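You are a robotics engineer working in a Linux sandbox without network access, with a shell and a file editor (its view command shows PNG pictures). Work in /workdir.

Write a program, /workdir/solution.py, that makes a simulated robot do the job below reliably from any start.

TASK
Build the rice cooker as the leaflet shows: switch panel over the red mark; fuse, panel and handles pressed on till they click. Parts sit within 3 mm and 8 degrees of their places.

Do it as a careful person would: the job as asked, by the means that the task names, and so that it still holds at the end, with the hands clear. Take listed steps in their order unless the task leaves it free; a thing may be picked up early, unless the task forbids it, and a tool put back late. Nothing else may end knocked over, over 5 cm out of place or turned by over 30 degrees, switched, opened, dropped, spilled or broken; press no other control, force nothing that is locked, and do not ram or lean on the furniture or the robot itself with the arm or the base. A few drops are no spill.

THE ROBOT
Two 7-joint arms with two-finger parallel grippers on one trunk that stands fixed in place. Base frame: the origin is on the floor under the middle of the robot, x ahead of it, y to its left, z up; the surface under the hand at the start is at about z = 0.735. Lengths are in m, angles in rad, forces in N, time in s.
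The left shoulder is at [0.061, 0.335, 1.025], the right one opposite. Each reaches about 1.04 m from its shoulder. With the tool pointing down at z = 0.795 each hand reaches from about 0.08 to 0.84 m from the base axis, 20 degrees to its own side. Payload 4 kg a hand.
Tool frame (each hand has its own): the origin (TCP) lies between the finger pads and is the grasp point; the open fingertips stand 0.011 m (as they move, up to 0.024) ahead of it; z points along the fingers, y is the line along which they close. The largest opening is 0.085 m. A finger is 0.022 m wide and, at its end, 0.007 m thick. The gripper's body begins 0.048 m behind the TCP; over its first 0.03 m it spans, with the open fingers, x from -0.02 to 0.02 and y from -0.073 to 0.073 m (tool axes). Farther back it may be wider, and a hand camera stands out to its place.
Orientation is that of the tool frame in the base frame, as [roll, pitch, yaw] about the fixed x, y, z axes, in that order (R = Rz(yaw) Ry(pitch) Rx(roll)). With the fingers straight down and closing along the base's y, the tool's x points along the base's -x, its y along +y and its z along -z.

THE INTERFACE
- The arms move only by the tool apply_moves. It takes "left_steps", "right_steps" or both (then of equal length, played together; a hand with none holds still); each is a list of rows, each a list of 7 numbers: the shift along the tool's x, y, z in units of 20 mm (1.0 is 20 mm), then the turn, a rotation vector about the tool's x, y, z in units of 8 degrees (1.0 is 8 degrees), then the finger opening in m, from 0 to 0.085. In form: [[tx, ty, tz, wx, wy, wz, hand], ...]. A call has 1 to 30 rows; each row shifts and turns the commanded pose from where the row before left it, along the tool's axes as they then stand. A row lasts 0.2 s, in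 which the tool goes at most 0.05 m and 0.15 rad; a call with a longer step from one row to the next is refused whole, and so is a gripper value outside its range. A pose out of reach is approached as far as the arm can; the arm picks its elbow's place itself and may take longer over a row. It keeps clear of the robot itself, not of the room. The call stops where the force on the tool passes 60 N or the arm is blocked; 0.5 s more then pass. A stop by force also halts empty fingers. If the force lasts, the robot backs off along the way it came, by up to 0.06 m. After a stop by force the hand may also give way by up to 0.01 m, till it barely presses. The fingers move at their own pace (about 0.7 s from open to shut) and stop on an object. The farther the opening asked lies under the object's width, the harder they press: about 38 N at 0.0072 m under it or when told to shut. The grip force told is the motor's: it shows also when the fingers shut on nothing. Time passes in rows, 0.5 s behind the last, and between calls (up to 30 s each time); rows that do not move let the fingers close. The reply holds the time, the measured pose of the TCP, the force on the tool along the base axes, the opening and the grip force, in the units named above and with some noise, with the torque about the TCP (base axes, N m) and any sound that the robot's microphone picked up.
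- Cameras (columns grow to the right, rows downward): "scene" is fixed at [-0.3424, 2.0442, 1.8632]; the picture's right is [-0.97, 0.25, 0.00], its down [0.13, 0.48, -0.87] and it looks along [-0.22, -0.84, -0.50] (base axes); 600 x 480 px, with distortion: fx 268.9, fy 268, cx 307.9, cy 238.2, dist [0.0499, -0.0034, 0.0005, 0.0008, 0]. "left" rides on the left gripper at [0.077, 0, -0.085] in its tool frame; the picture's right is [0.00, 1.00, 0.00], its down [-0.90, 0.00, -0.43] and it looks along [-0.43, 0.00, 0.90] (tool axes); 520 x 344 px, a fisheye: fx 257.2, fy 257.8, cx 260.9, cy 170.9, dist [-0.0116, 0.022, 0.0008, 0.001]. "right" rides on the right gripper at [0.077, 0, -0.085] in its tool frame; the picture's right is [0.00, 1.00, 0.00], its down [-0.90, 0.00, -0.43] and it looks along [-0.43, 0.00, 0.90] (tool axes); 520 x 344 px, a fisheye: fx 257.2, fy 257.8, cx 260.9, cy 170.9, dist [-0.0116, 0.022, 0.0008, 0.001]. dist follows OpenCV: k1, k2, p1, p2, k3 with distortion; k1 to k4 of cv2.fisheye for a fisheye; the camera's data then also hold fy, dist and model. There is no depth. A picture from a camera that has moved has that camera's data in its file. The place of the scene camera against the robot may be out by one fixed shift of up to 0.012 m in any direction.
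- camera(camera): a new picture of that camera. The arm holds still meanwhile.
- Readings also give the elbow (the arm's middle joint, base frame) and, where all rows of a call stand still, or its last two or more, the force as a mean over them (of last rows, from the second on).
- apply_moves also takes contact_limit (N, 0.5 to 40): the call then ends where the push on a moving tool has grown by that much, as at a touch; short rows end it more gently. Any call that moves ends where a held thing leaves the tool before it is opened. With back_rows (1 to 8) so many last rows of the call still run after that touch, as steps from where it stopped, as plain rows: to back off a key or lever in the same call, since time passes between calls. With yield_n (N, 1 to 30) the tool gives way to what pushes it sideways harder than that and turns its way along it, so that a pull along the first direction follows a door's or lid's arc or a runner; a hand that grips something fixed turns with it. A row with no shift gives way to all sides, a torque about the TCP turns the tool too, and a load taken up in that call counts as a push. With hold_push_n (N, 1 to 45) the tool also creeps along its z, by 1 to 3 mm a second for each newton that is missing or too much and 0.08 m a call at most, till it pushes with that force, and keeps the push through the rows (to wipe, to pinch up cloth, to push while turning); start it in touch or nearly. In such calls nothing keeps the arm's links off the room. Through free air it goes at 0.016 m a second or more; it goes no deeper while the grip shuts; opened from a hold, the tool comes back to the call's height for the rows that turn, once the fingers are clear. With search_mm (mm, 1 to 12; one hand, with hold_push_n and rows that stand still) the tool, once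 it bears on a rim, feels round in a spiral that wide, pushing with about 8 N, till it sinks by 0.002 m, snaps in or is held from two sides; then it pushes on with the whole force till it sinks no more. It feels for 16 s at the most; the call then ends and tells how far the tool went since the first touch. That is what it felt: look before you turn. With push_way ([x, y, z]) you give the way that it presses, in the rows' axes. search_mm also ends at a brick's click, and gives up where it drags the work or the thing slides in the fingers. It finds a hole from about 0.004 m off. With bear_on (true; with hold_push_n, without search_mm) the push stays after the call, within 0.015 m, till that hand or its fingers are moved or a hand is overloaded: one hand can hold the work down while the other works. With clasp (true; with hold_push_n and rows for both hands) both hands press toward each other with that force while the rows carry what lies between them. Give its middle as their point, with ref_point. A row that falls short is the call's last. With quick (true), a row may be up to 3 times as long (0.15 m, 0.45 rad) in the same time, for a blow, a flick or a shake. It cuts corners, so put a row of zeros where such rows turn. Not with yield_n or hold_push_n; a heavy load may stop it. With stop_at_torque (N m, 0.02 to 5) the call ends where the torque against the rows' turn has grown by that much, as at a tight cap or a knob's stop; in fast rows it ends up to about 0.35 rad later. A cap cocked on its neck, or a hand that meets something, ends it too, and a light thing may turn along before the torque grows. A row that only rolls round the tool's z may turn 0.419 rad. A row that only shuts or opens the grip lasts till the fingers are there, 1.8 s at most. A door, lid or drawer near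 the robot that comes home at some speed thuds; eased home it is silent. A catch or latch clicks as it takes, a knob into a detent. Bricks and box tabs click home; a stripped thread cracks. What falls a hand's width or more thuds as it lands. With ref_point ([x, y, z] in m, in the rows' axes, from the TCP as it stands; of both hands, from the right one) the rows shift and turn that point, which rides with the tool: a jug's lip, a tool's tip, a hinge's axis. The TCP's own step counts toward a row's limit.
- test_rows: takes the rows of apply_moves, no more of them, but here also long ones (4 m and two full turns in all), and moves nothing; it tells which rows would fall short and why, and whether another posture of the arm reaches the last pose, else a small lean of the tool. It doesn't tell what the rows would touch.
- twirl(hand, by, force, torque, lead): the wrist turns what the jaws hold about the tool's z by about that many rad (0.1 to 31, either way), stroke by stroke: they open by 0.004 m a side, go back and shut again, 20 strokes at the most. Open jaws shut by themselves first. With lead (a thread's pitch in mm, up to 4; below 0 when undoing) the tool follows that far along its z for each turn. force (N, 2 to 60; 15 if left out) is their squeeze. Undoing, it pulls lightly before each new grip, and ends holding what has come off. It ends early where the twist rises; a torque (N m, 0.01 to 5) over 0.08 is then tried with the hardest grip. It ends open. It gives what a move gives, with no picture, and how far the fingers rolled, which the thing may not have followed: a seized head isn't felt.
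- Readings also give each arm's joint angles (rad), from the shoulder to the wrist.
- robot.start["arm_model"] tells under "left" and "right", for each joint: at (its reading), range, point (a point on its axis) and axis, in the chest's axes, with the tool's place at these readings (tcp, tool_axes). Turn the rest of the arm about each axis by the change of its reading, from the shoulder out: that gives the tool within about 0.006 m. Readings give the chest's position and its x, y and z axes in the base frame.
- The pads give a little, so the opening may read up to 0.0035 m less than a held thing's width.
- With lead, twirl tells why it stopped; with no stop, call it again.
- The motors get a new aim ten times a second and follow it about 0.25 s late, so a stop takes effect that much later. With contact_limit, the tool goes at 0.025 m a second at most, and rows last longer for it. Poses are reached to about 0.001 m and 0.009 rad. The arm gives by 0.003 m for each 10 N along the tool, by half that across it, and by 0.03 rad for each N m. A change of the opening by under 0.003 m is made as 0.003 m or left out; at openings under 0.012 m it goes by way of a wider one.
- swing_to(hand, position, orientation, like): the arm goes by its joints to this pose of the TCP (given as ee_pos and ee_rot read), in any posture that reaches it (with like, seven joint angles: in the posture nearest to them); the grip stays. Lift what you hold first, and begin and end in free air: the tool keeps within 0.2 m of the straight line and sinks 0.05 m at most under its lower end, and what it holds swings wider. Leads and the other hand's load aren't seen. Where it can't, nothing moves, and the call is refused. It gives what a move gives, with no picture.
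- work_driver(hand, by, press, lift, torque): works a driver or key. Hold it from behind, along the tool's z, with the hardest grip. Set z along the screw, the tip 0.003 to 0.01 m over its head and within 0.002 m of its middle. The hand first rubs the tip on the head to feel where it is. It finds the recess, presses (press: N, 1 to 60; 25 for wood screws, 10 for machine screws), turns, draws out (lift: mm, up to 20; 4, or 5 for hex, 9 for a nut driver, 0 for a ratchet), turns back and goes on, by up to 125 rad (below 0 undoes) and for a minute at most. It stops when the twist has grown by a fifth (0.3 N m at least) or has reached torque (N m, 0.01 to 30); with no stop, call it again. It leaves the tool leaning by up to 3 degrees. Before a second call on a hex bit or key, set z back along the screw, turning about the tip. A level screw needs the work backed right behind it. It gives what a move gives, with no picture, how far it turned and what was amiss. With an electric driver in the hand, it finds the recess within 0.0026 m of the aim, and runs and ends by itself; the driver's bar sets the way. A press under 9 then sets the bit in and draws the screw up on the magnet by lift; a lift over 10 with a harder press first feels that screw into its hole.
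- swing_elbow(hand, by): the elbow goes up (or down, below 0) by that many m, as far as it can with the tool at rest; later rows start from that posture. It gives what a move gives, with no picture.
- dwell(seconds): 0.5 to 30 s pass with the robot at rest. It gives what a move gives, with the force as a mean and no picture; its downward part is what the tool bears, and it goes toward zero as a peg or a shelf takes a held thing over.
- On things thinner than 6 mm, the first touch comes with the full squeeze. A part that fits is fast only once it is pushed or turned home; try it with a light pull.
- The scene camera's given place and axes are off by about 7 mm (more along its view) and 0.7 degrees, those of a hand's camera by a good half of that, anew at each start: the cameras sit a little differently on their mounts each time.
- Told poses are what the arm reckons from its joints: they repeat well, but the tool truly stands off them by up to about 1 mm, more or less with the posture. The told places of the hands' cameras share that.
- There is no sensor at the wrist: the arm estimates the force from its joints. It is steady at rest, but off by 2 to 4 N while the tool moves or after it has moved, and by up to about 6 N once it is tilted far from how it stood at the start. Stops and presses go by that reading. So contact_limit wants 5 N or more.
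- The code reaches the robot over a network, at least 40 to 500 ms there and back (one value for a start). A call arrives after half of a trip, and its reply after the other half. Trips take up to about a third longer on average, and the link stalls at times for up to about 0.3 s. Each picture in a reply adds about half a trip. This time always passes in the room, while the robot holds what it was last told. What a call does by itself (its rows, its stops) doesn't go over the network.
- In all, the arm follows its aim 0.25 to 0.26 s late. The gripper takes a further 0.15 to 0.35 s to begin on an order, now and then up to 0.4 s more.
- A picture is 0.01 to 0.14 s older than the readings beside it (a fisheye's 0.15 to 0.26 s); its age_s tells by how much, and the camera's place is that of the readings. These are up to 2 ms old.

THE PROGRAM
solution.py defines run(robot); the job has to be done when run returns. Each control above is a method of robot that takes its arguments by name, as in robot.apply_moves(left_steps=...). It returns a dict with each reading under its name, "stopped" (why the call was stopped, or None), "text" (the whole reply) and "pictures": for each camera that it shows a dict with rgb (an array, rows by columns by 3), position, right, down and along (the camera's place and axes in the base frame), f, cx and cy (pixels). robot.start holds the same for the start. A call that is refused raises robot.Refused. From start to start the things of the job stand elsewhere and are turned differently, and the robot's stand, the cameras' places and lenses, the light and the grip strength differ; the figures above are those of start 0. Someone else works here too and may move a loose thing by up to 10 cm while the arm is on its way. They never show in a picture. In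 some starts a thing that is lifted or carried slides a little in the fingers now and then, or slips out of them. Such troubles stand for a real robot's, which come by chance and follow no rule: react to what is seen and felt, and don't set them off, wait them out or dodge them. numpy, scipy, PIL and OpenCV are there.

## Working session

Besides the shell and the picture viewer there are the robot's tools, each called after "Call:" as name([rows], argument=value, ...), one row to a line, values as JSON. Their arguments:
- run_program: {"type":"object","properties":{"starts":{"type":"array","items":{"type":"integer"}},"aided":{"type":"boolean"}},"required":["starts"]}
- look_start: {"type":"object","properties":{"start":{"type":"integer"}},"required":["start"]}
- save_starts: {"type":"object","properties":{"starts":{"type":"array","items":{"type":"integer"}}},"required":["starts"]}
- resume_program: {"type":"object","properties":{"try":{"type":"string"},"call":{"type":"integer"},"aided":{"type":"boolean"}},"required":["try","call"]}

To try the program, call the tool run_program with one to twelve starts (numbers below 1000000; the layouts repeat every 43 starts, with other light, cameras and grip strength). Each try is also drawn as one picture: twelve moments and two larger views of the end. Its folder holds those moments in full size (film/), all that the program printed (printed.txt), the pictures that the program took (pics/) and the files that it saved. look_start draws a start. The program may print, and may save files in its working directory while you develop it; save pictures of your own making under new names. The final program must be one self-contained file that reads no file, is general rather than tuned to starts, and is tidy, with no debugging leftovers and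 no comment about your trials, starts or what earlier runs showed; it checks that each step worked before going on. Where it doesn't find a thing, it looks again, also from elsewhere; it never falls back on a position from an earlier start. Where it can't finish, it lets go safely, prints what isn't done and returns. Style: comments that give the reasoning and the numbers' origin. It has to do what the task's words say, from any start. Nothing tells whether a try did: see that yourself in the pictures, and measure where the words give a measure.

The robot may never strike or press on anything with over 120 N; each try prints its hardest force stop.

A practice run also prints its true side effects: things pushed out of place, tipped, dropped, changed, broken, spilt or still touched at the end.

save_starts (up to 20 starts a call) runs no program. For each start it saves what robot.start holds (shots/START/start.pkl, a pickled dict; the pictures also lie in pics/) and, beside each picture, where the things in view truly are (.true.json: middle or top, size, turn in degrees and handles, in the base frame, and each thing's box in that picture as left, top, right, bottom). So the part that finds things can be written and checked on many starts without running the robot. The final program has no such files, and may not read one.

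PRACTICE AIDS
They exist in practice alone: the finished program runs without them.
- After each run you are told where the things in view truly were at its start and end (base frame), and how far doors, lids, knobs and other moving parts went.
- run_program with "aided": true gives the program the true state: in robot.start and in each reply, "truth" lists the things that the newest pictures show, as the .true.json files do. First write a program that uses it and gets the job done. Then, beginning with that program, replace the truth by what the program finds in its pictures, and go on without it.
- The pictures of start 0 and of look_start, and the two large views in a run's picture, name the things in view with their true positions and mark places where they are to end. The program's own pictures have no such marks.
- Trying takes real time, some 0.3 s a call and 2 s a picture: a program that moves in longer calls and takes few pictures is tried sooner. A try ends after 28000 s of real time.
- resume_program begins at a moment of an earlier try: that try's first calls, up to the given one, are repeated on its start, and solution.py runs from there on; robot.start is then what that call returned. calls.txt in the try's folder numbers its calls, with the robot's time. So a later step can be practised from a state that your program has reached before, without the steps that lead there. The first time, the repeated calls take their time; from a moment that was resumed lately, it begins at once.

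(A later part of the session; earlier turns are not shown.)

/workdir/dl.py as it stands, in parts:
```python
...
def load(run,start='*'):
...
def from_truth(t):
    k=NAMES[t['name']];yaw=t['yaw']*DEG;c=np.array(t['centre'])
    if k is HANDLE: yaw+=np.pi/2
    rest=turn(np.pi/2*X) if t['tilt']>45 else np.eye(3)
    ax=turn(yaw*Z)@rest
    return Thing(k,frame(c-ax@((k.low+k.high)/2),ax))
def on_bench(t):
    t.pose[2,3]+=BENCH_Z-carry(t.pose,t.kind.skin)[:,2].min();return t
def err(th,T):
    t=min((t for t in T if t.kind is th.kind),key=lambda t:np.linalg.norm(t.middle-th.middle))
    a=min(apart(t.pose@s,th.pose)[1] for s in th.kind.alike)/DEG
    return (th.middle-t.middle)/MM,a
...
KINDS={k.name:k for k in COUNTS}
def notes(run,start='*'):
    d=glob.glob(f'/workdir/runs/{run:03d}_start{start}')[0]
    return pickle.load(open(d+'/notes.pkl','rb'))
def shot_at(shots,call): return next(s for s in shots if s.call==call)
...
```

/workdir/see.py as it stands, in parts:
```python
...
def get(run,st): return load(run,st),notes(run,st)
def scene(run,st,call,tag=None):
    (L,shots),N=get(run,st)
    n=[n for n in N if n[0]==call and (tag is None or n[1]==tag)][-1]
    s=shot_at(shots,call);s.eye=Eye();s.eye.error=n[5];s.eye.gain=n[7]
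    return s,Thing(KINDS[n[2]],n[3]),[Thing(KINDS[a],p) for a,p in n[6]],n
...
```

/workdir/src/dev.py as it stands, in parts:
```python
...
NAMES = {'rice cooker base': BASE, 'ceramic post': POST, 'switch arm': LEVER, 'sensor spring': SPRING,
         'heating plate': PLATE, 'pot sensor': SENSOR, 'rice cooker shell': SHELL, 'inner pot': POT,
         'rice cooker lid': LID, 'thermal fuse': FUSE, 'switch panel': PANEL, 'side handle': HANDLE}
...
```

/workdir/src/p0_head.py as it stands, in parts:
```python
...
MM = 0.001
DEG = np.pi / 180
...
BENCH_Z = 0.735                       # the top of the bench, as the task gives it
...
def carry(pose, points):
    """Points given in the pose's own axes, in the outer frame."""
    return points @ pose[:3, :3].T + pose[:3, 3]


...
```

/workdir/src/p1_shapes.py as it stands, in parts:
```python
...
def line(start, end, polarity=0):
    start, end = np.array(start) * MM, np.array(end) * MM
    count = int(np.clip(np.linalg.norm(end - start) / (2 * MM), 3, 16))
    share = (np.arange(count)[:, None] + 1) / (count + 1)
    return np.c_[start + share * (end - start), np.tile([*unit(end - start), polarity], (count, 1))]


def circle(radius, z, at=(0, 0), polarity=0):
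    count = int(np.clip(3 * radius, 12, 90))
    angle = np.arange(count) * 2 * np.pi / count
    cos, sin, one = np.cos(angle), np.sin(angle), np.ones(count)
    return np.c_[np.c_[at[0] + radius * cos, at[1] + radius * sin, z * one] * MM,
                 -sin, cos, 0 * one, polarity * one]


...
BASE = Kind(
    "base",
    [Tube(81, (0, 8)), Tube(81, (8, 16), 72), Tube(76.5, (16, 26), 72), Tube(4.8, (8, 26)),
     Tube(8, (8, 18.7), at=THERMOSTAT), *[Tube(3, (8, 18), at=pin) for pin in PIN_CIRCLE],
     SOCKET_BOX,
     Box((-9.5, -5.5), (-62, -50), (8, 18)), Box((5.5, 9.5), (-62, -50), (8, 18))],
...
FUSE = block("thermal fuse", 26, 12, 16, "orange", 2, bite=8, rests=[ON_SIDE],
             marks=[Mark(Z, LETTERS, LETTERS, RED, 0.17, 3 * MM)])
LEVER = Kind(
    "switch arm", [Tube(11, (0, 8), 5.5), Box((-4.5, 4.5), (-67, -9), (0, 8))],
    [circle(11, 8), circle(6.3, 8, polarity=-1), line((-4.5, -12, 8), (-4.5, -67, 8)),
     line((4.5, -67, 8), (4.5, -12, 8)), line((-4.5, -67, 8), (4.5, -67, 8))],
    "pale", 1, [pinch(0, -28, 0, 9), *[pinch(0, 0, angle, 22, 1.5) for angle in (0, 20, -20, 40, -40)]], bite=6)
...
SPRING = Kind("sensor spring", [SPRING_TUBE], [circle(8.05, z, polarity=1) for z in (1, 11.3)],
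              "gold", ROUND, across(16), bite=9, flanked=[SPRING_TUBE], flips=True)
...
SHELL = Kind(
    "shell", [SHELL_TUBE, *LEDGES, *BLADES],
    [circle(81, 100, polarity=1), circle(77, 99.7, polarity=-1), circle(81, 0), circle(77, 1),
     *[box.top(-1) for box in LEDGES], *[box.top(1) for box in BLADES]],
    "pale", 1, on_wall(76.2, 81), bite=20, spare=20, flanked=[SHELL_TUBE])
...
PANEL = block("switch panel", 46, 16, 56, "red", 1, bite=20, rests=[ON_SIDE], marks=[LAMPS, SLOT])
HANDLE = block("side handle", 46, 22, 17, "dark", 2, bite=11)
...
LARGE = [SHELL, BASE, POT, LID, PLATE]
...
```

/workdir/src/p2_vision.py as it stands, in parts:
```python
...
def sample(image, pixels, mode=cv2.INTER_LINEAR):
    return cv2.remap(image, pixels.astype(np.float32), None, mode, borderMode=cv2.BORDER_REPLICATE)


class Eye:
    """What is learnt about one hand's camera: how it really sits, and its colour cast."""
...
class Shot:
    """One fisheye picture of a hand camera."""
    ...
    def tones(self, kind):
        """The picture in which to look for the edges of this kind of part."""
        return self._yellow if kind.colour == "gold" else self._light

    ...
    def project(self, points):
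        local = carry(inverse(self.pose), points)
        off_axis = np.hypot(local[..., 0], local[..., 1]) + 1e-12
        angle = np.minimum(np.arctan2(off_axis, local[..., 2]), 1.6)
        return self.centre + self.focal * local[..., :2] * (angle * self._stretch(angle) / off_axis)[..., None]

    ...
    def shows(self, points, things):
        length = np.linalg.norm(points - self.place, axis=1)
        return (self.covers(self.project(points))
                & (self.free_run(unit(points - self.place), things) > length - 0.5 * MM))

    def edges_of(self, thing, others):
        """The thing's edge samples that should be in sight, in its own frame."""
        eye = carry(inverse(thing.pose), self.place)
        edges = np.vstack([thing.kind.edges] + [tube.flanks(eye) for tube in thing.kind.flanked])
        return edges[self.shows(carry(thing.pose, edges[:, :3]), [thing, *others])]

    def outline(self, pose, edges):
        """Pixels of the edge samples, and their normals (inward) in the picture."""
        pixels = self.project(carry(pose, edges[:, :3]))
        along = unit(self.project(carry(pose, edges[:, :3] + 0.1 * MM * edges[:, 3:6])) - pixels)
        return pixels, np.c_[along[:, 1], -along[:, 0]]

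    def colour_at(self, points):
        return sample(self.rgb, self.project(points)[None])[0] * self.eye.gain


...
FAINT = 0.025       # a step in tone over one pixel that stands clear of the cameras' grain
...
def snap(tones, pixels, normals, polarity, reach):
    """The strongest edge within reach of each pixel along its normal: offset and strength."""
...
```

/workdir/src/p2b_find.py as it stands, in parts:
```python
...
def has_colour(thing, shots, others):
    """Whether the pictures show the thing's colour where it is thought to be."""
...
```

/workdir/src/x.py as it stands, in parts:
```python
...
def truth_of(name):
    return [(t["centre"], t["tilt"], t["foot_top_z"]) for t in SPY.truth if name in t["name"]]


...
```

```bash
cd /workdir && cat > t13.py <<'EOF'
from see import *
for a in ['18:2:386','18:2:129','18:9:396','18:11:458','18:12:362']:
    run,st,call=map(int,a.split(':'))
    (L,shots),N=get(run,st)
    call=min((n[0] for n in N if n[1]=='loose'),key=lambda c:abs(c-call))
    s,th,others,n=scene(run,st,call)
    pts=carry(th.pose,th.kind.core);sh=s.shows(pts,others)
    print(a,call,th.kind.name,sh.mean(),np.median(s.colour_at(pts[sh]),0),s.eye.gain,has_colour(th,[s],others))
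EOF
python t13.py; python see.py 18:2:386 18:2:129 18:11:217 18:11:222 18:11:228:load 18:11:235:seat 18:13:576:seat 18:1:217:host
```

```text
18:2:386 386 switch panel 1.0 [158.9359 104.0588 107.7576] [0.6282 0.7176 0.8485] False
18:2:129 129 thermal fuse 1.0 [221.1504 236.129  240.3333] [0.8673 0.9839 1.1667] False
18:9:396 396 switch panel 1.0 [186.6455 135.8203 144.6667] [0.8909 0.9531 1.037 ] False
18:11:458 458 switch panel 1.0 [178.8962 122.9919 130.9677] [0.9245 0.9919 1.129 ] False
18:12:362 364 switch panel 1.0 [178.3196 119.8018 125.0427] [1.0103 1.0991 1.1966] False
```

View /workdir/v/a.png

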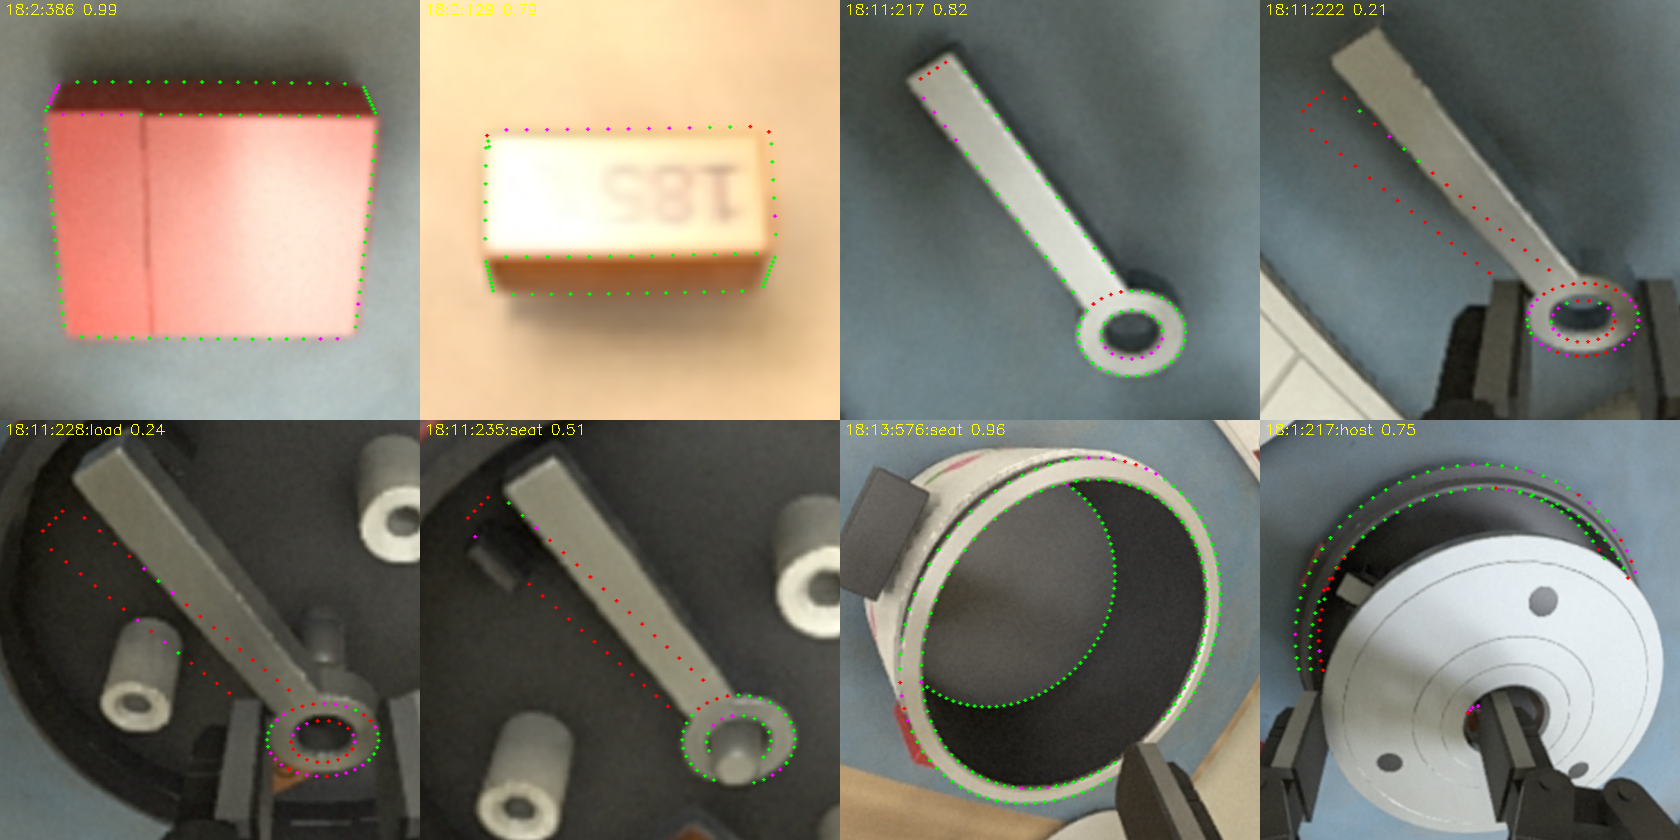

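```bash
cd /workdir && grep -A22 "^\[261\]" runs/018_start13/dev.txt | cut -c1-130; grep -A20 "^\[154\]" runs/018_start4/dev.txt | cut -c1-130; grep -A28 "^\[200\]" runs/018_start1/dev.txt | cut -c1-130; cat runs/018_start*/dev.txt | grep " seat " | awk '{split($4,a,"/"); print $3, a[1]}' | sort | awk '{k=$1; if(!(k in mn)){mn[k]=$2" "}; n[k]++; if(n[k]==2||n[k]==3) mn[k]=mn[k]" "$2} END{for(k in mn) print k, n[k], mn[k]}'
```

```text
[261] t=484 thermal fuse SEAT right w12 [408. 115. 743.] h149 l0 -> [ 673. -141.  743.] h91 l0
  check  (3)
  [269] loose fuse 0.99/83 d[0.3 1.  0. ] r[0.  0.  0.2] | t-e [ 1.4 -0.3  0. ] tilt 0
  [274] load fuse 0.82/49 d[-0.   1.8 -0. ] r[-0.   0.  -0.1] | t-e [ 0.7 -0.3 -0.3] tilt 0
  [279] load fuse 0.77/48 d[-0.   0.5  0. ] r[-0.  0. -0.] | t-e [ 1.2 -1.4  0.4] tilt 0
  [279] host base 0.87/200 d[0.4 0.1 0. ] r[0. 0. 0.] | t-e [-0.3 -1.4  0. ] tilt 0
  lower 5.8 True
  [284] load fuse 0.79/48 d[ 0. -0.  0.] r[ 0.  -0.  -0.2] | t-e [ 0.5 -1.3  0.3] tilt 0
  [284] host base 0.82/202 d[ 0.2 -0.1  0. ] r[ 0.   0.  -0.1] | t-e [-0.4 -1.3  0. ] tilt 0
  slide 0
  lower 5.6 True
  [289] load fuse 0.85/48 d[ 0. -0.  0.] r[ 0.   0.  -0.2] | t-e [ 0.9 -1.2  0.1] tilt 0
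  [289] host base 0.81/204 d[-0.2  0.   0. ] r[0.  0.  0.1] | t-e [-0.2 -1.3  0. ] tilt 0
  slide 0
  lower 6.0 True
  [294] load fuse 0.88/48 d[0. 0. 0.] r[-0.  -0.  -0.1] | t-e [ 1.1 -1.2  0.6] tilt 0
  [294] host base 0.83/203 d[-0.  -0.1  0. ] r[0. 0. 0.] | t-e [-0.2 -1.2  0. ] tilt 0
  slide 0
  lower 5.9 True
  [299] load fuse 0.79/48 d[-0.   0.1 -0. ] r[-0.   0.   0.1] | t-e [ 0.6 -1.4 -0.3] tilt 0
  [299] host base 0.86/201 d[0.2 0.1 0. ] r[ 0.   0.  -0.1] | t-e [-0.3 -1.4  0. ] tilt 0
  slide 0
  lower 2.3 True
[154] t=289 thermal fuse SEAT right w12 [425.  -9. 743.] h120 l0 -> [ 678. -182.  743.] h84 l0
  check  (2)
  [164] loose fuse 1.00/82 d[-0.8 -1.9  0. ] r[0.  0.  0.1] | t-e [ 0.5 -0.7  0. ] tilt 0
  [169] load fuse 0.92/49 d[ 0.  0. -0.] r[-0.   0.  -0.2] | t-e [ 0.9  0.1 -0.1] tilt 0
  [174] load fuse 0.76/49 d[ 0.   0.1 -0. ] r[-0.  -0.  -0.2] | t-e [ 0.1  0.3 -0. ] tilt 0
  [174] host base 0.83/186 d[-0.8  0.   0. ] r[0.  0.  0.5] | t-e [-0.1  0.   0. ] tilt 0
  lower 5.5 True
  [179] load fuse 0.73/49 d[-0.   0.1  0. ] r[ 0.   0.  -0.3] | t-e [0.4 0.1 0.4] tilt 0
  [179] host base 0.83/187 d[-0.2  0.1  0. ] r[0. 0. 0.] | t-e [ 0.1 -0.1  0. ] tilt 0
  slide 0
  lower 5.3 True
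  [184] load fuse 0.76/49 d[-0.  0.  0.] r[-0.   0.  -0.3] | t-e [ 0.4 -0.3 -0. ] tilt 0
  [184] host base 0.83/185 d[-0.1 -0.   0. ] r[ 0.   0.  -0.1] | t-e [ 0.2 -0.1  0. ] tilt 0
  slide 0
  lower 7.1 True
  [189] load fuse 0.76/50 d[ 0. -0.  0.] r[-0.  -0.  -0.2] | t-e [ 0.9 -0.4  0.3] tilt 0
  [189] host base 0.88/184 d[0.  0.2 0. ] r[0.  0.  0.1] | t-e [ 0.2 -0.2  0. ] tilt 0
  slide 0
  lower 5.4 True
  [194] load fuse 0.76/49 d[ 0.   0.1 -0. ] r[ 0.   0.  -0.2] | t-e [ 0.1 -0.8 -0.5] tilt 0
  [194] host base 0.88/185 d[ 0.4 -0.6  0. ] r[ 0.   0.  -0.1] | t-e [-0.2  0.4  0. ] tilt 0
[200] t=358 heating plate SEAT right w52 [406. 206. 744.] h92 l0 -> [ 595. -162.  755.] h32 l0
  check  (1)
  [207] loose plate 0.89/178 d[-0.1 -1.1  0. ] r[0.  0.  0.1] | t-e [ 1.3 -1.5  0.5] tilt 0
  [212] load plate 0.87/120 d[-1.2  0.9 -0.3] r[-0.4 -0.3  0.7] | t-e [ 1.5 -0.7  0.5] tilt 0
  [217] load plate 0.78/121 d[ 0.2 -0.3  3.9] r[0.5 1.  0.2] | t-e [ 0.6 -0.7 -0.1] tilt 1
  [217] host base 0.75/121 d[ 0.2 -0.1  0. ] r[0.  0.  0.3] | t-e [ 0.8 -2.1  0. ] tilt 0
  lower 10.9 True
  [222] load plate 0.74/122 d[0.2 0.1 0.1] r[-0.3  0.9  0.5] | t-e [ 0.6 -1.  -0.7] tilt 0
  [222] host base 0.76/124 d[ 0.5 -0.2  0. ] r[ 0.  0. -0.] | t-e [ 0.4 -1.9  0. ] tilt 0
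  slide 0
  lower 10.4 True
  [227] load plate 0.79/121 d[ 0.2  0.  -0.2] r[-0.4  1.2  0.7] | t-e [ 1.2 -0.6 -0.2] tilt 0
  [227] host base 0.77/128 d[-0.1  0.1  0. ] r[ 0.  0. -0.] | t-e [ 0.5 -2.   0. ] tilt 0
  slide 0
  lower 11.1 True
  [232] load plate 0.78/122 d[ 0.1  0.  -0.1] r[-0.1  0.5  1.2] | t-e [ 0.4 -1.  -0.3] tilt 1
  [232] host base 0.80/127 d[-0.3  0.1  0. ] r[ 0.   0.  -0.2] | t-e [ 0.8 -2.1  0. ] tilt 0
  slide 0
  lower 10.4 True
  [237] load plate 0.84/122 d[ 0.  -0.1 -0.2] r[0.3 0.  1.4] | t-e [ 0.3 -0.6 -0.2] tilt 1
  [237] host base 0.77/125 d[ 0.2 -0.3  0. ] r[0.  0.  0.2] | t-e [ 0.6 -1.8  0. ] tilt 0
  slide 0
  lower 8.4 True
  [242] load plate 0.84/122 d[-0.1  0.  -0.2] r[ 0.1 -0.4  1.2] | t-e [ 0.8 -0.7  0.4] tilt 1
  [242] host base 0.77/129 d[-0.   0.3  0. ] r[ 0.   0.  -0.1] | t-e [ 0.7 -2.1  0. ] tilt 0
  slide 0
  lower 1.7 False
  [249] host base 0.71/214 d[ 0.  -0.3  0. ] r[ 0.   0.  -0.1] | t-e [ 0.6 -1.8  0. ] tilt 0
  [249] seat plate 0.79/174 d[-0.1 -0.8  0. ] r[ 0.   0.  -0.4] | t-e [-0.3 -1.  -0.2] tilt 0
lid 4 0.81  0.88 0.89
plate 10 0.68  0.77 0.79
arm 10 0.51  0.70 0.73
pot 5 0.82  0.88 0.88
shell 10 0.82  0.85 0.88
sensor 10 0.75  0.85 0.88
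spring 10 0.53  0.55 0.55
post 30 0.76  0.78 0.80
```

```bash
cd /workdir && cat > t14.py <<'EOF'
from see import *
import sys
for a in sys.argv[1:]:
    run,st,c0,c1=map(int,a.split(':'))
    (L,shots),N=get(run,st)
    for n in N:
        if c0<=n[0]<=c1:
            k=KINDS[n[2]];s=shot_at(shots,n[0]);c=carry(n[3],(k.low+k.high)/2)
            same=[t for t in s.truth if NAMES.get(t['name']) is k]
            if not same: continue
            t=min(same,key=lambda t:np.linalg.norm(t['centre']-c))
            yaw=np.arctan2(n[3][1,0],n[3][0,0])/DEG+(90 if k is HANDLE else 0);per=360/k.folds
            print(n[0],n[1],k.name,'yaw t-e',round((t['yaw']-yaw+per/2)%per-per/2,1),t['yaw'],t['centre'])
EOF
python t14.py 18:1:200:250 18:4:160:200 18:13:265:300; python see.py 18:1:207 18:1:212 18:1:217:load 18:1:242:load 18:4:174:load 18:4:174:host 18:13:279:load 18:13:279:host
```

```text
200 host base yaw t-e 0.4 2.0 [0.596, -0.164, 0.748]
200 seat sensor spring yaw t-e 0.4 92.0 [0.596, -0.163, 0.757]
207 loose heating plate yaw t-e 0.3 -178.0 [0.407, 0.203, 0.745]
212 load heating plate yaw t-e 0.0 -179.0 [0.406, 0.204, 0.764]
217 load heating plate yaw t-e -6.2 115.0 [0.594, -0.163, 0.788]
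217 host base yaw t-e 0.0 2.0 [0.596, -0.164, 0.748]
222 load heating plate yaw t-e -5.8 116.0 [0.595, -0.163, 0.792]
222 host base yaw t-e 0.1 2.0 [0.596, -0.164, 0.748]
227 load heating plate yaw t-e -5.5 116.0 [0.595, -0.163, 0.792]
227 host base yaw t-e 0.1 2.0 [0.596, -0.164, 0.748]
232 load heating plate yaw t-e -3.8 117.0 [0.595, -0.163, 0.792]
232 host base yaw t-e 0.3 2.0 [0.596, -0.164, 0.748]
237 load heating plate yaw t-e -2.3 118.0 [0.595, -0.163, 0.791]
237 host base yaw t-e 0.1 2.0 [0.596, -0.164, 0.748]
242 load heating plate yaw t-e -1.6 119.0 [0.595, -0.163, 0.792]
242 host base yaw t-e 0.1 2.0 [0.596, -0.164, 0.748]
249 host base yaw t-e -0.8 1.0 [0.596, -0.164, 0.748]
249 seat heating plate yaw t-e -0.4 121.0 [0.595, -0.164, 0.764]
164 loose thermal fuse yaw t-e -0.1 -60.0 [0.425, -0.012, 0.743]
169 load thermal fuse yaw t-e -0.3 -60.0 [0.425, -0.012, 0.763]
174 load thermal fuse yaw t-e -0.5 -96.0 [0.678, -0.182, 0.778]
174 host base yaw t-e -0.5 -96.0 [0.659, -0.142, 0.748]
179 load thermal fuse yaw t-e -0.8 -96.0 [0.677, -0.182, 0.778]
179 host base yaw t-e -0.5 -96.0 [0.659, -0.142, 0.748]
184 load thermal fuse yaw t-e -0.6 -96.0 [0.677, -0.182, 0.778]
184 host base yaw t-e -0.5 -96.0 [0.659, -0.142, 0.748]
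189 load thermal fuse yaw t-e -0.8 -96.0 [0.677, -0.183, 0.778]
189 host base yaw t-e -0.5 -96.0 [0.659, -0.142, 0.748]
194 load thermal fuse yaw t-e -1.5 -97.0 [0.678, -0.182, 0.778]
194 host base yaw t-e -0.4 -96.0 [0.659, -0.142, 0.748]
269 loose thermal fuse yaw t-e 0.9 150.0 [0.41, 0.116, 0.743]
274 load thermal fuse yaw t-e -0.2 149.0 [0.408, 0.115, 0.763]
279 load thermal fuse yaw t-e -0.2 91.0 [0.674, -0.143, 0.777]
279 host base yaw t-e -0.1 -89.0 [0.65, -0.105, 0.748]
284 load thermal fuse yaw t-e -0.4 91.0 [0.674, -0.142, 0.778]
284 host base yaw t-e -0.1 -89.0 [0.65, -0.105, 0.748]
289 load thermal fuse yaw t-e -0.1 91.0 [0.674, -0.142, 0.778]
289 host base yaw t-e -0.2 -89.0 [0.65, -0.105, 0.748]
294 load thermal fuse yaw t-e -0.2 91.0 [0.674, -0.142, 0.778]
294 host base yaw t-e -0.2 -89.0 [0.65, -0.105, 0.748]
299 load thermal fuse yaw t-e -0.5 91.0 [0.674, -0.142, 0.778]
299 host base yaw t-e -0.1 -89.0 [0.65, -0.105, 0.748]
```

View /workdir/v/a.png

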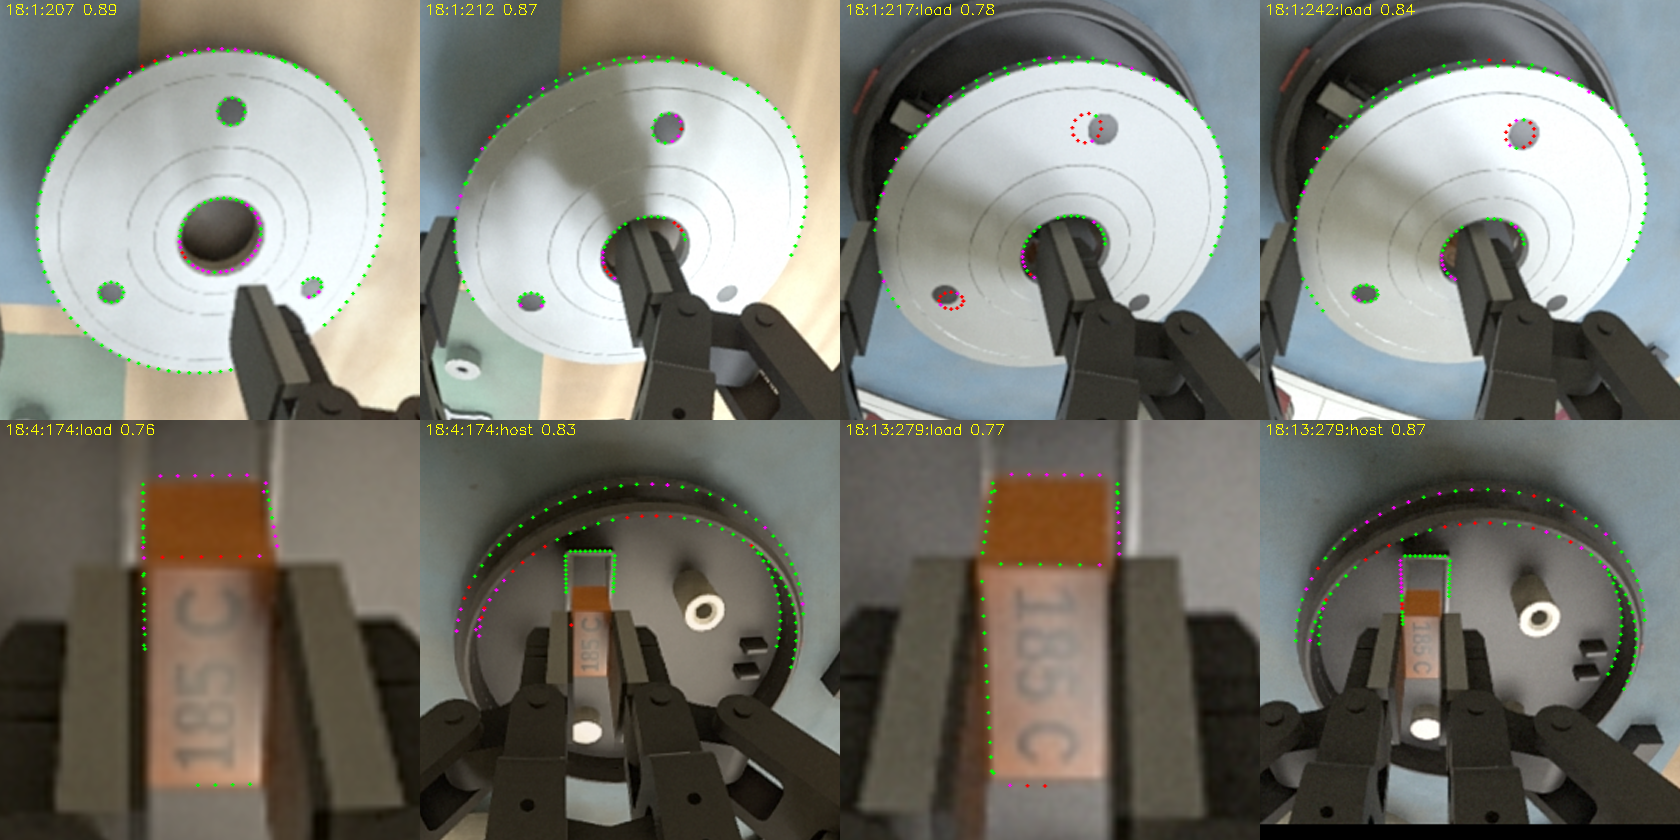

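```bash
cd /workdir && cat > t15.py <<'EOF'
from see import *
ims=[]
for run,st,i in [(18,13,3),(18,4,7)]:
    (L,shots),N=get(run,st)
    s=shots[i];s.eye=Eye()
    im=(255*(s.rgb[...,::-1]/255)**.6).astype(np.uint8)[130:344,100:420]
    im=cv2.resize(im,None,fx=4,fy=4,interpolation=cv2.INTER_CUBIC)
    for side in(-1,1):
        for x in(-11,11):
            for y in(42.5,49.5):
                p=s.project(carry(s.tool,np.array([x,side*y,11.])*MM))
                cv2.circle(im,tuple(np.round(((p-[100,130]+.5)*4-.5)).astype(int)),2,(0,255,0),-1)
    ims.append(im[100:700])
cv2.imwrite('v/a.png',np.vstack(ims))
EOF
python t15.py
```

```text
(no output)
```

View /workdir/v/a.png

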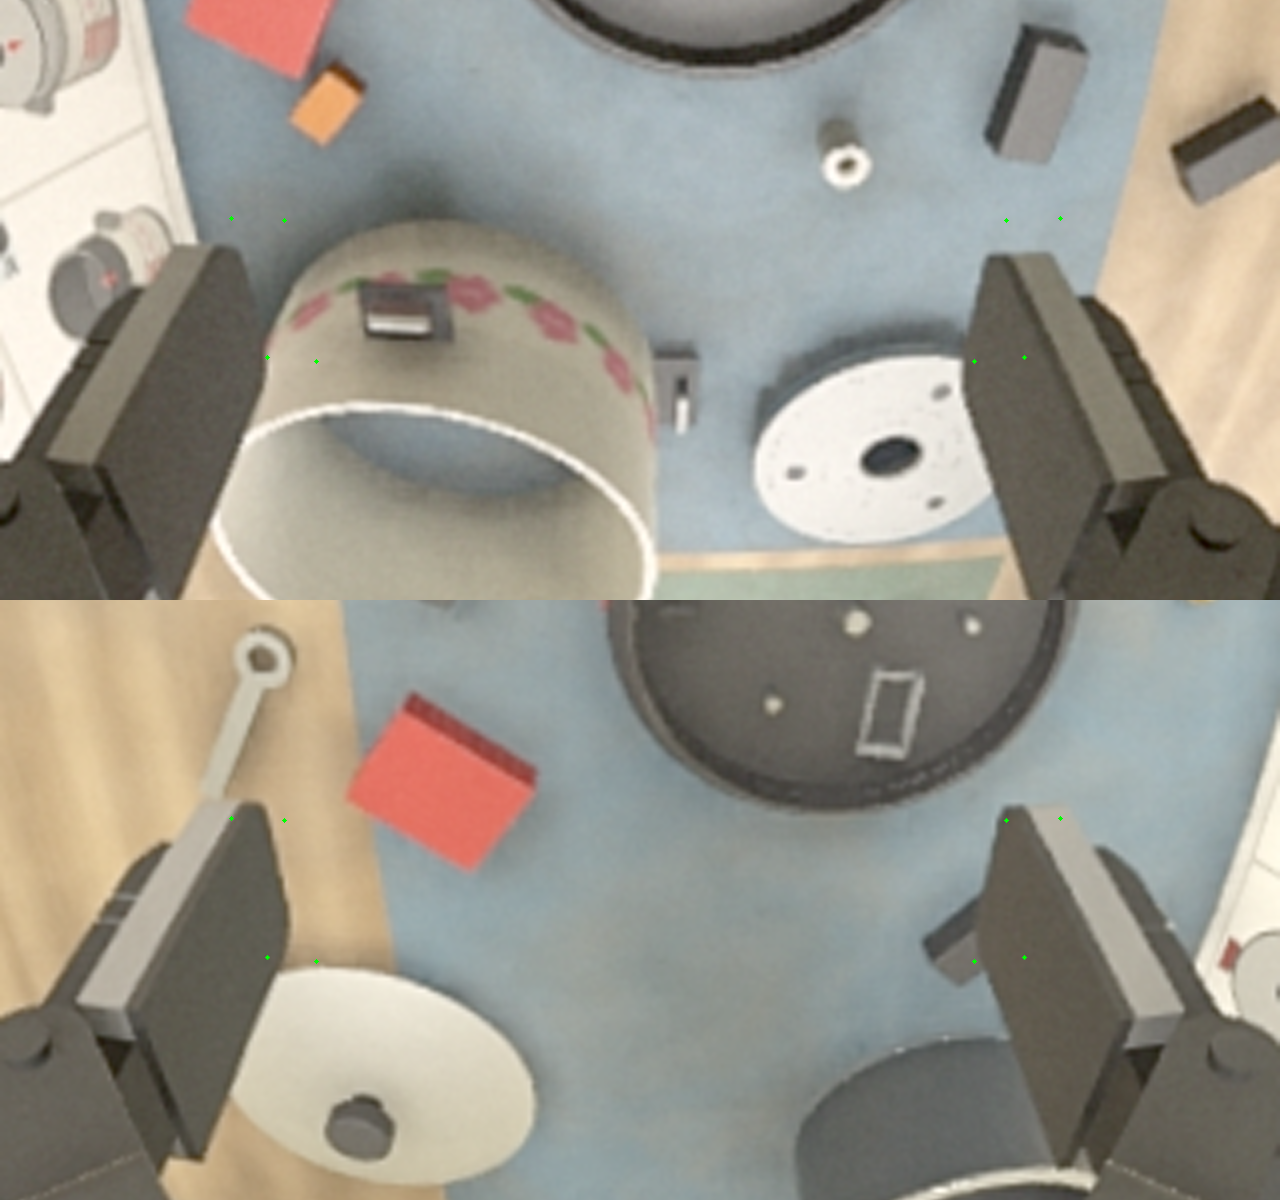

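```bash
cd /workdir && cat > t16.py <<'EOF'
# mount of each camera from the true poses of all things in all pictures; then the pads' edges
from see import *
import pickle
out={}
for run,st in [(17,3),(17,5),(17,6),(18,1),(18,2),(18,4),(18,7),(18,8),(18,9),(18,10),(18,11),(18,12),(18,13)]:
    L,shots=load(run,st);N=notes(run,st)
    for side in('left','right'):
        ss=[s for s in shots if s.side==side];eye=ss[0].eye
        n0=[n for n in N if shot_at(shots,n[0]).side==side]
        if not n0: continue
        eye.error=n0[0][5].copy();eye.gain=n0[0][7];e0=eye.error.copy()
        pairs=[]
        for s in ss:
            if s.call>420 or not s.truth or L[s.call][0]!='camera': continue
            T=[on_bench(from_truth(t)) for t in s.truth if t['name'] in NAMES and abs(t['foot_top_z'][0]-BENCH_Z)<.0015 and t['tilt'] in(0,90)]
            if len(T)<len([t for t in s.truth if t['name'] in NAMES]):
                T=[t for t in T if t.kind is not BASE]
            occ=[from_truth(t) for t in s.truth if t['name'] in NAMES]
            for t in T:
                if t.kind in(SHELL,LEVER,SPRING,FUSE,PANEL): continue
                e=s.edges_of(t,[o for o in occ if np.linalg.norm(o.middle-t.middle)>3*MM])
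                if len(e)>20: pairs.append((s,t,e[::2] if t.kind in LARGE else e))
        for reach in(4,3,2,1.5,1.5):
            M=[]
            for s,t,e in pairs:
                px,nm=s.outline(t.pose,e);off,stg=snap(s.tones(t.kind),px,nm,e[:,6],reach);M.append((s,carry(t.pose,e[:,:3]),px+off[:,None]*nm,nm,stg))
            f=lambda:np.concatenate([((s.project(P)-q)*nm).sum(1) for s,P,q,nm,_ in M])
            m=f();stg=np.concatenate([x[4] for x in M]);b=eye.error.copy();J=[]
            for i in range(6): eye.error=b+np.eye(6)[i]*1e-5;J.append((f()-m)/1e-5)
            J=np.array(J).T;d=np.zeros(6)
            for _ in range(6):
                w=(stg>FAINT)/(1+((m+J@d)/(reach/2.5))**2);d=-np.linalg.solve(J.T*w@J,J.T@(w*m))
            eye.error=b+d
        op=[s for s in ss if np.isclose(s.screens[1].high[1],-.0426,atol=3e-4)]
        mean=np.median([s.rgb for s in op[:40]],axis=0).astype(np.uint8)
        s=copy.copy(op[0]);s.__dict__.pop('_light',None);s.__dict__.pop('_yellow',None);s.rgb=mean;s.truth=None
        out[run,st,side]=(s.rgb,s.told,s.tool,s.focal,s.centre,s.lens,eye.error.copy(),e0)
        print(run,st,side,len(pairs),len(op),np.round(eye.error/np.r_[[MM]*3,[DEG]*3],2),'old-new',np.round((e0-eye.error)/np.r_[[MM]*3,[DEG]*3],1),flush=True)
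pickle.dump(out,open('mounts.pkl','wb'))
EOF
time python t16.py
```

```text
17 3 left 88 22 [-0.43  2.52  3.72  0.18  0.15  0.18] old-new [ 1.1 -1.7 -1.5 -0.1 -0.2  0.1]
17 3 right 181 32 [ 0.43  6.93  2.21 -0.15 -0.19 -0.18] old-new [-0.2 -1.2 -0.2 -0.3  0.1  0.2]
17 5 left 96 17 [-1.6  -2.43  2.34 -0.23 -0.09 -0.13] old-new [-1.6  0.  -0.9 -0.   0.  -0.2]
17 5 right 142 26 [2.56 1.02 4.02 0.01 0.34 0.06] old-new [ 1.4  1.4  0.6  0.1 -0.1 -0.3]
17 6 left 72 20 [-0.77 -3.41  1.32 -0.22 -0.32 -0.07] old-new [ 1.5 -1.3 -0.6 -0.2 -0.2  0.1]
17 6 right 176 36 [-2.   -0.02 -1.96 -0.34  0.57  0.26] old-new [ 1.2  1.  -0.9  0.2 -0.2  0.1]
18 1 left 49 15 [ 0.89 -2.83  0.55 -0.58  0.03  0.03] old-new [ 2.3  3.2  0.2  0.5 -0.5  0. ]
18 1 right 189 28 [ 0.49  0.35  5.75 -0.29 -0.16  0.16] old-new [ 0.8  1.6 -0.6  0.  -0.   0. ]
18 2 left 66 37 [-0.6  -1.22  3.61 -0.12  0.04 -0.16] old-new [-0.7  0.6 -0.1  0.1  0.2 -0.1]
18 2 right 145 42 [ 0.81 -3.26  2.9  -0.8  -0.18 -0.04] old-new [ 0.2  2.1  0.9  0.4 -0.  -0.2]
18 4 left 47 7 [ 2.67  3.45  2.39 -0.51 -0.23 -0.18] old-new [-0.   0.2 -1.8  0.1  0.   0. ]
18 4 right 153 21 [-5.72  4.32  0.69 -0.06 -0.33  0.24] old-new [-0.4  0.8 -1.3  0.1  0.1  0. ]
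18 7 left 91 59 [ 1.55  3.27  2.86 -0.12 -0.34 -0.39] old-new [-0.9  0.4 -1.1 -0.   0.1 -0.1]
18 7 right 172 66 [-3.5  -0.05  1.49 -0.13 -0.01  0.12] old-new [ 0.3  1.  -0.5  0.1  0.1 -0.1]
18 8 left 58 10 [ 0.28 -0.57 -0.27 -0.21  0.18  0.1 ] old-new [-0.6  1.8 -0.5  0.2 -0.  -0.2]
18 8 right 169 25 [-4.45 -1.11 -2.85 -0.36  0.09 -0.42] old-new [ 0.7  0.6 -0.3  0.  -0.1 -0. ]
18 9 left 117 37 [ 3.84 -2.11  8.4  -0.67 -0.1  -0.42] old-new [-1.6  0.8 -1.8  0.1  0.1  0.3]
18 9 right 149 43 [ 2.74 -1.42 -1.84 -0.39  0.21 -0.  ] old-new [-0.5  0.6 -1.2  0.   0.1 -0.1]
18 10 left 63 18 [ 0.75  2.68 -2.19  0.01 -0.04 -0.29] old-new [ 0.2 -1.  -0.2  0.1 -0.1  0.3]
18 10 right 110 19 [ 2.28 -0.16 -8.75 -0.17  0.4  -0.05] old-new [ 1.6  1.  -0.6 -0.  -0.2  0.3]
18 11 left 107 41 [-1.08 -0.09 -3.99 -0.7   0.31 -0.13] old-new [ 2.5 -0.1 -0.4  0.1 -0.3  0.1]
18 11 right 182 48 [ -2.05  -0.1  -11.15  -0.18   0.12   0.22] old-new [ 0.2  0.9 -0.4  0.1 -0.1  0.3]
18 12 left 47 30 [ 2.66 -0.54  1.13 -0.18  0.01 -0.02] old-new [ 0.   0.7 -0.5  0.  -0.  -0.2]
18 12 right 175 42 [-4.1  -1.11 -0.24 -0.47  0.17  0.27] old-new [ 0.6  1.5  0.1  0.2 -0.  -0.1]
18 13 left 101 57 [ 0.31 -1.07 -1.4   0.28 -0.21  0.13] old-new [-0.2  1.4 -0.2  0.1  0.  -0.2]
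18 13 right 198 74 [ 3.87 -1.26  4.43 -0.23  0.01 -0.27] old-new [ 1.2  1.3  0.9  0.2 -0.1 -0.2]
real	0m27.808s
user	0m27.379s
sys	0m0.563s
```

```bash
cd /workdir && cat > t17.py <<'EOF'
from see import *
import pickle
D=pickle.load(open('mounts.pkl','rb'))
def mk(v):
    s=Shot.__new__(Shot);s.rgb,s.told,s.tool,s.focal,s.centre,s.lens,err,_=v;s.eye=Eye();s.eye.error=err.copy();s.screens=[];return s
S=[mk(v) for v in D.values()]
# rectify each mean picture on the planes y=+-42.6 (inner face) and x=11 (front face), then average
def rect(s,P): return sample(np.float32(s.rgb),s.project(carry(s.tool,P*MM)),cv2.INTER_CUBIC)
u=np.arange(-18,18,.1);z=np.arange(18,-34,-.1);ims=[]
for side in(-1,1):
    U,Zz=np.meshgrid(u,z)
    for P in(np.dstack([U,0*U+side*42.6,Zz]),np.dstack([0*U+11,side*(46+U),Zz])):
        im=np.mean([rect(s,P) for s in S],0);im=(255*(np.clip(im,0,255)[...,::-1]/255)**.6).astype(np.uint8).copy()
        for k in range(0,len(u),50): cv2.line(im,(k+30,0),(k+30,8),(0,0,255))
        for k in range(30,len(z),50): cv2.line(im,(0,k),(8,k),(0,0,255))
        ims.append(im)
cv2.imwrite('v/a.png',np.hstack(ims))
EOF
python t17.py
```

```text
(no output)
```

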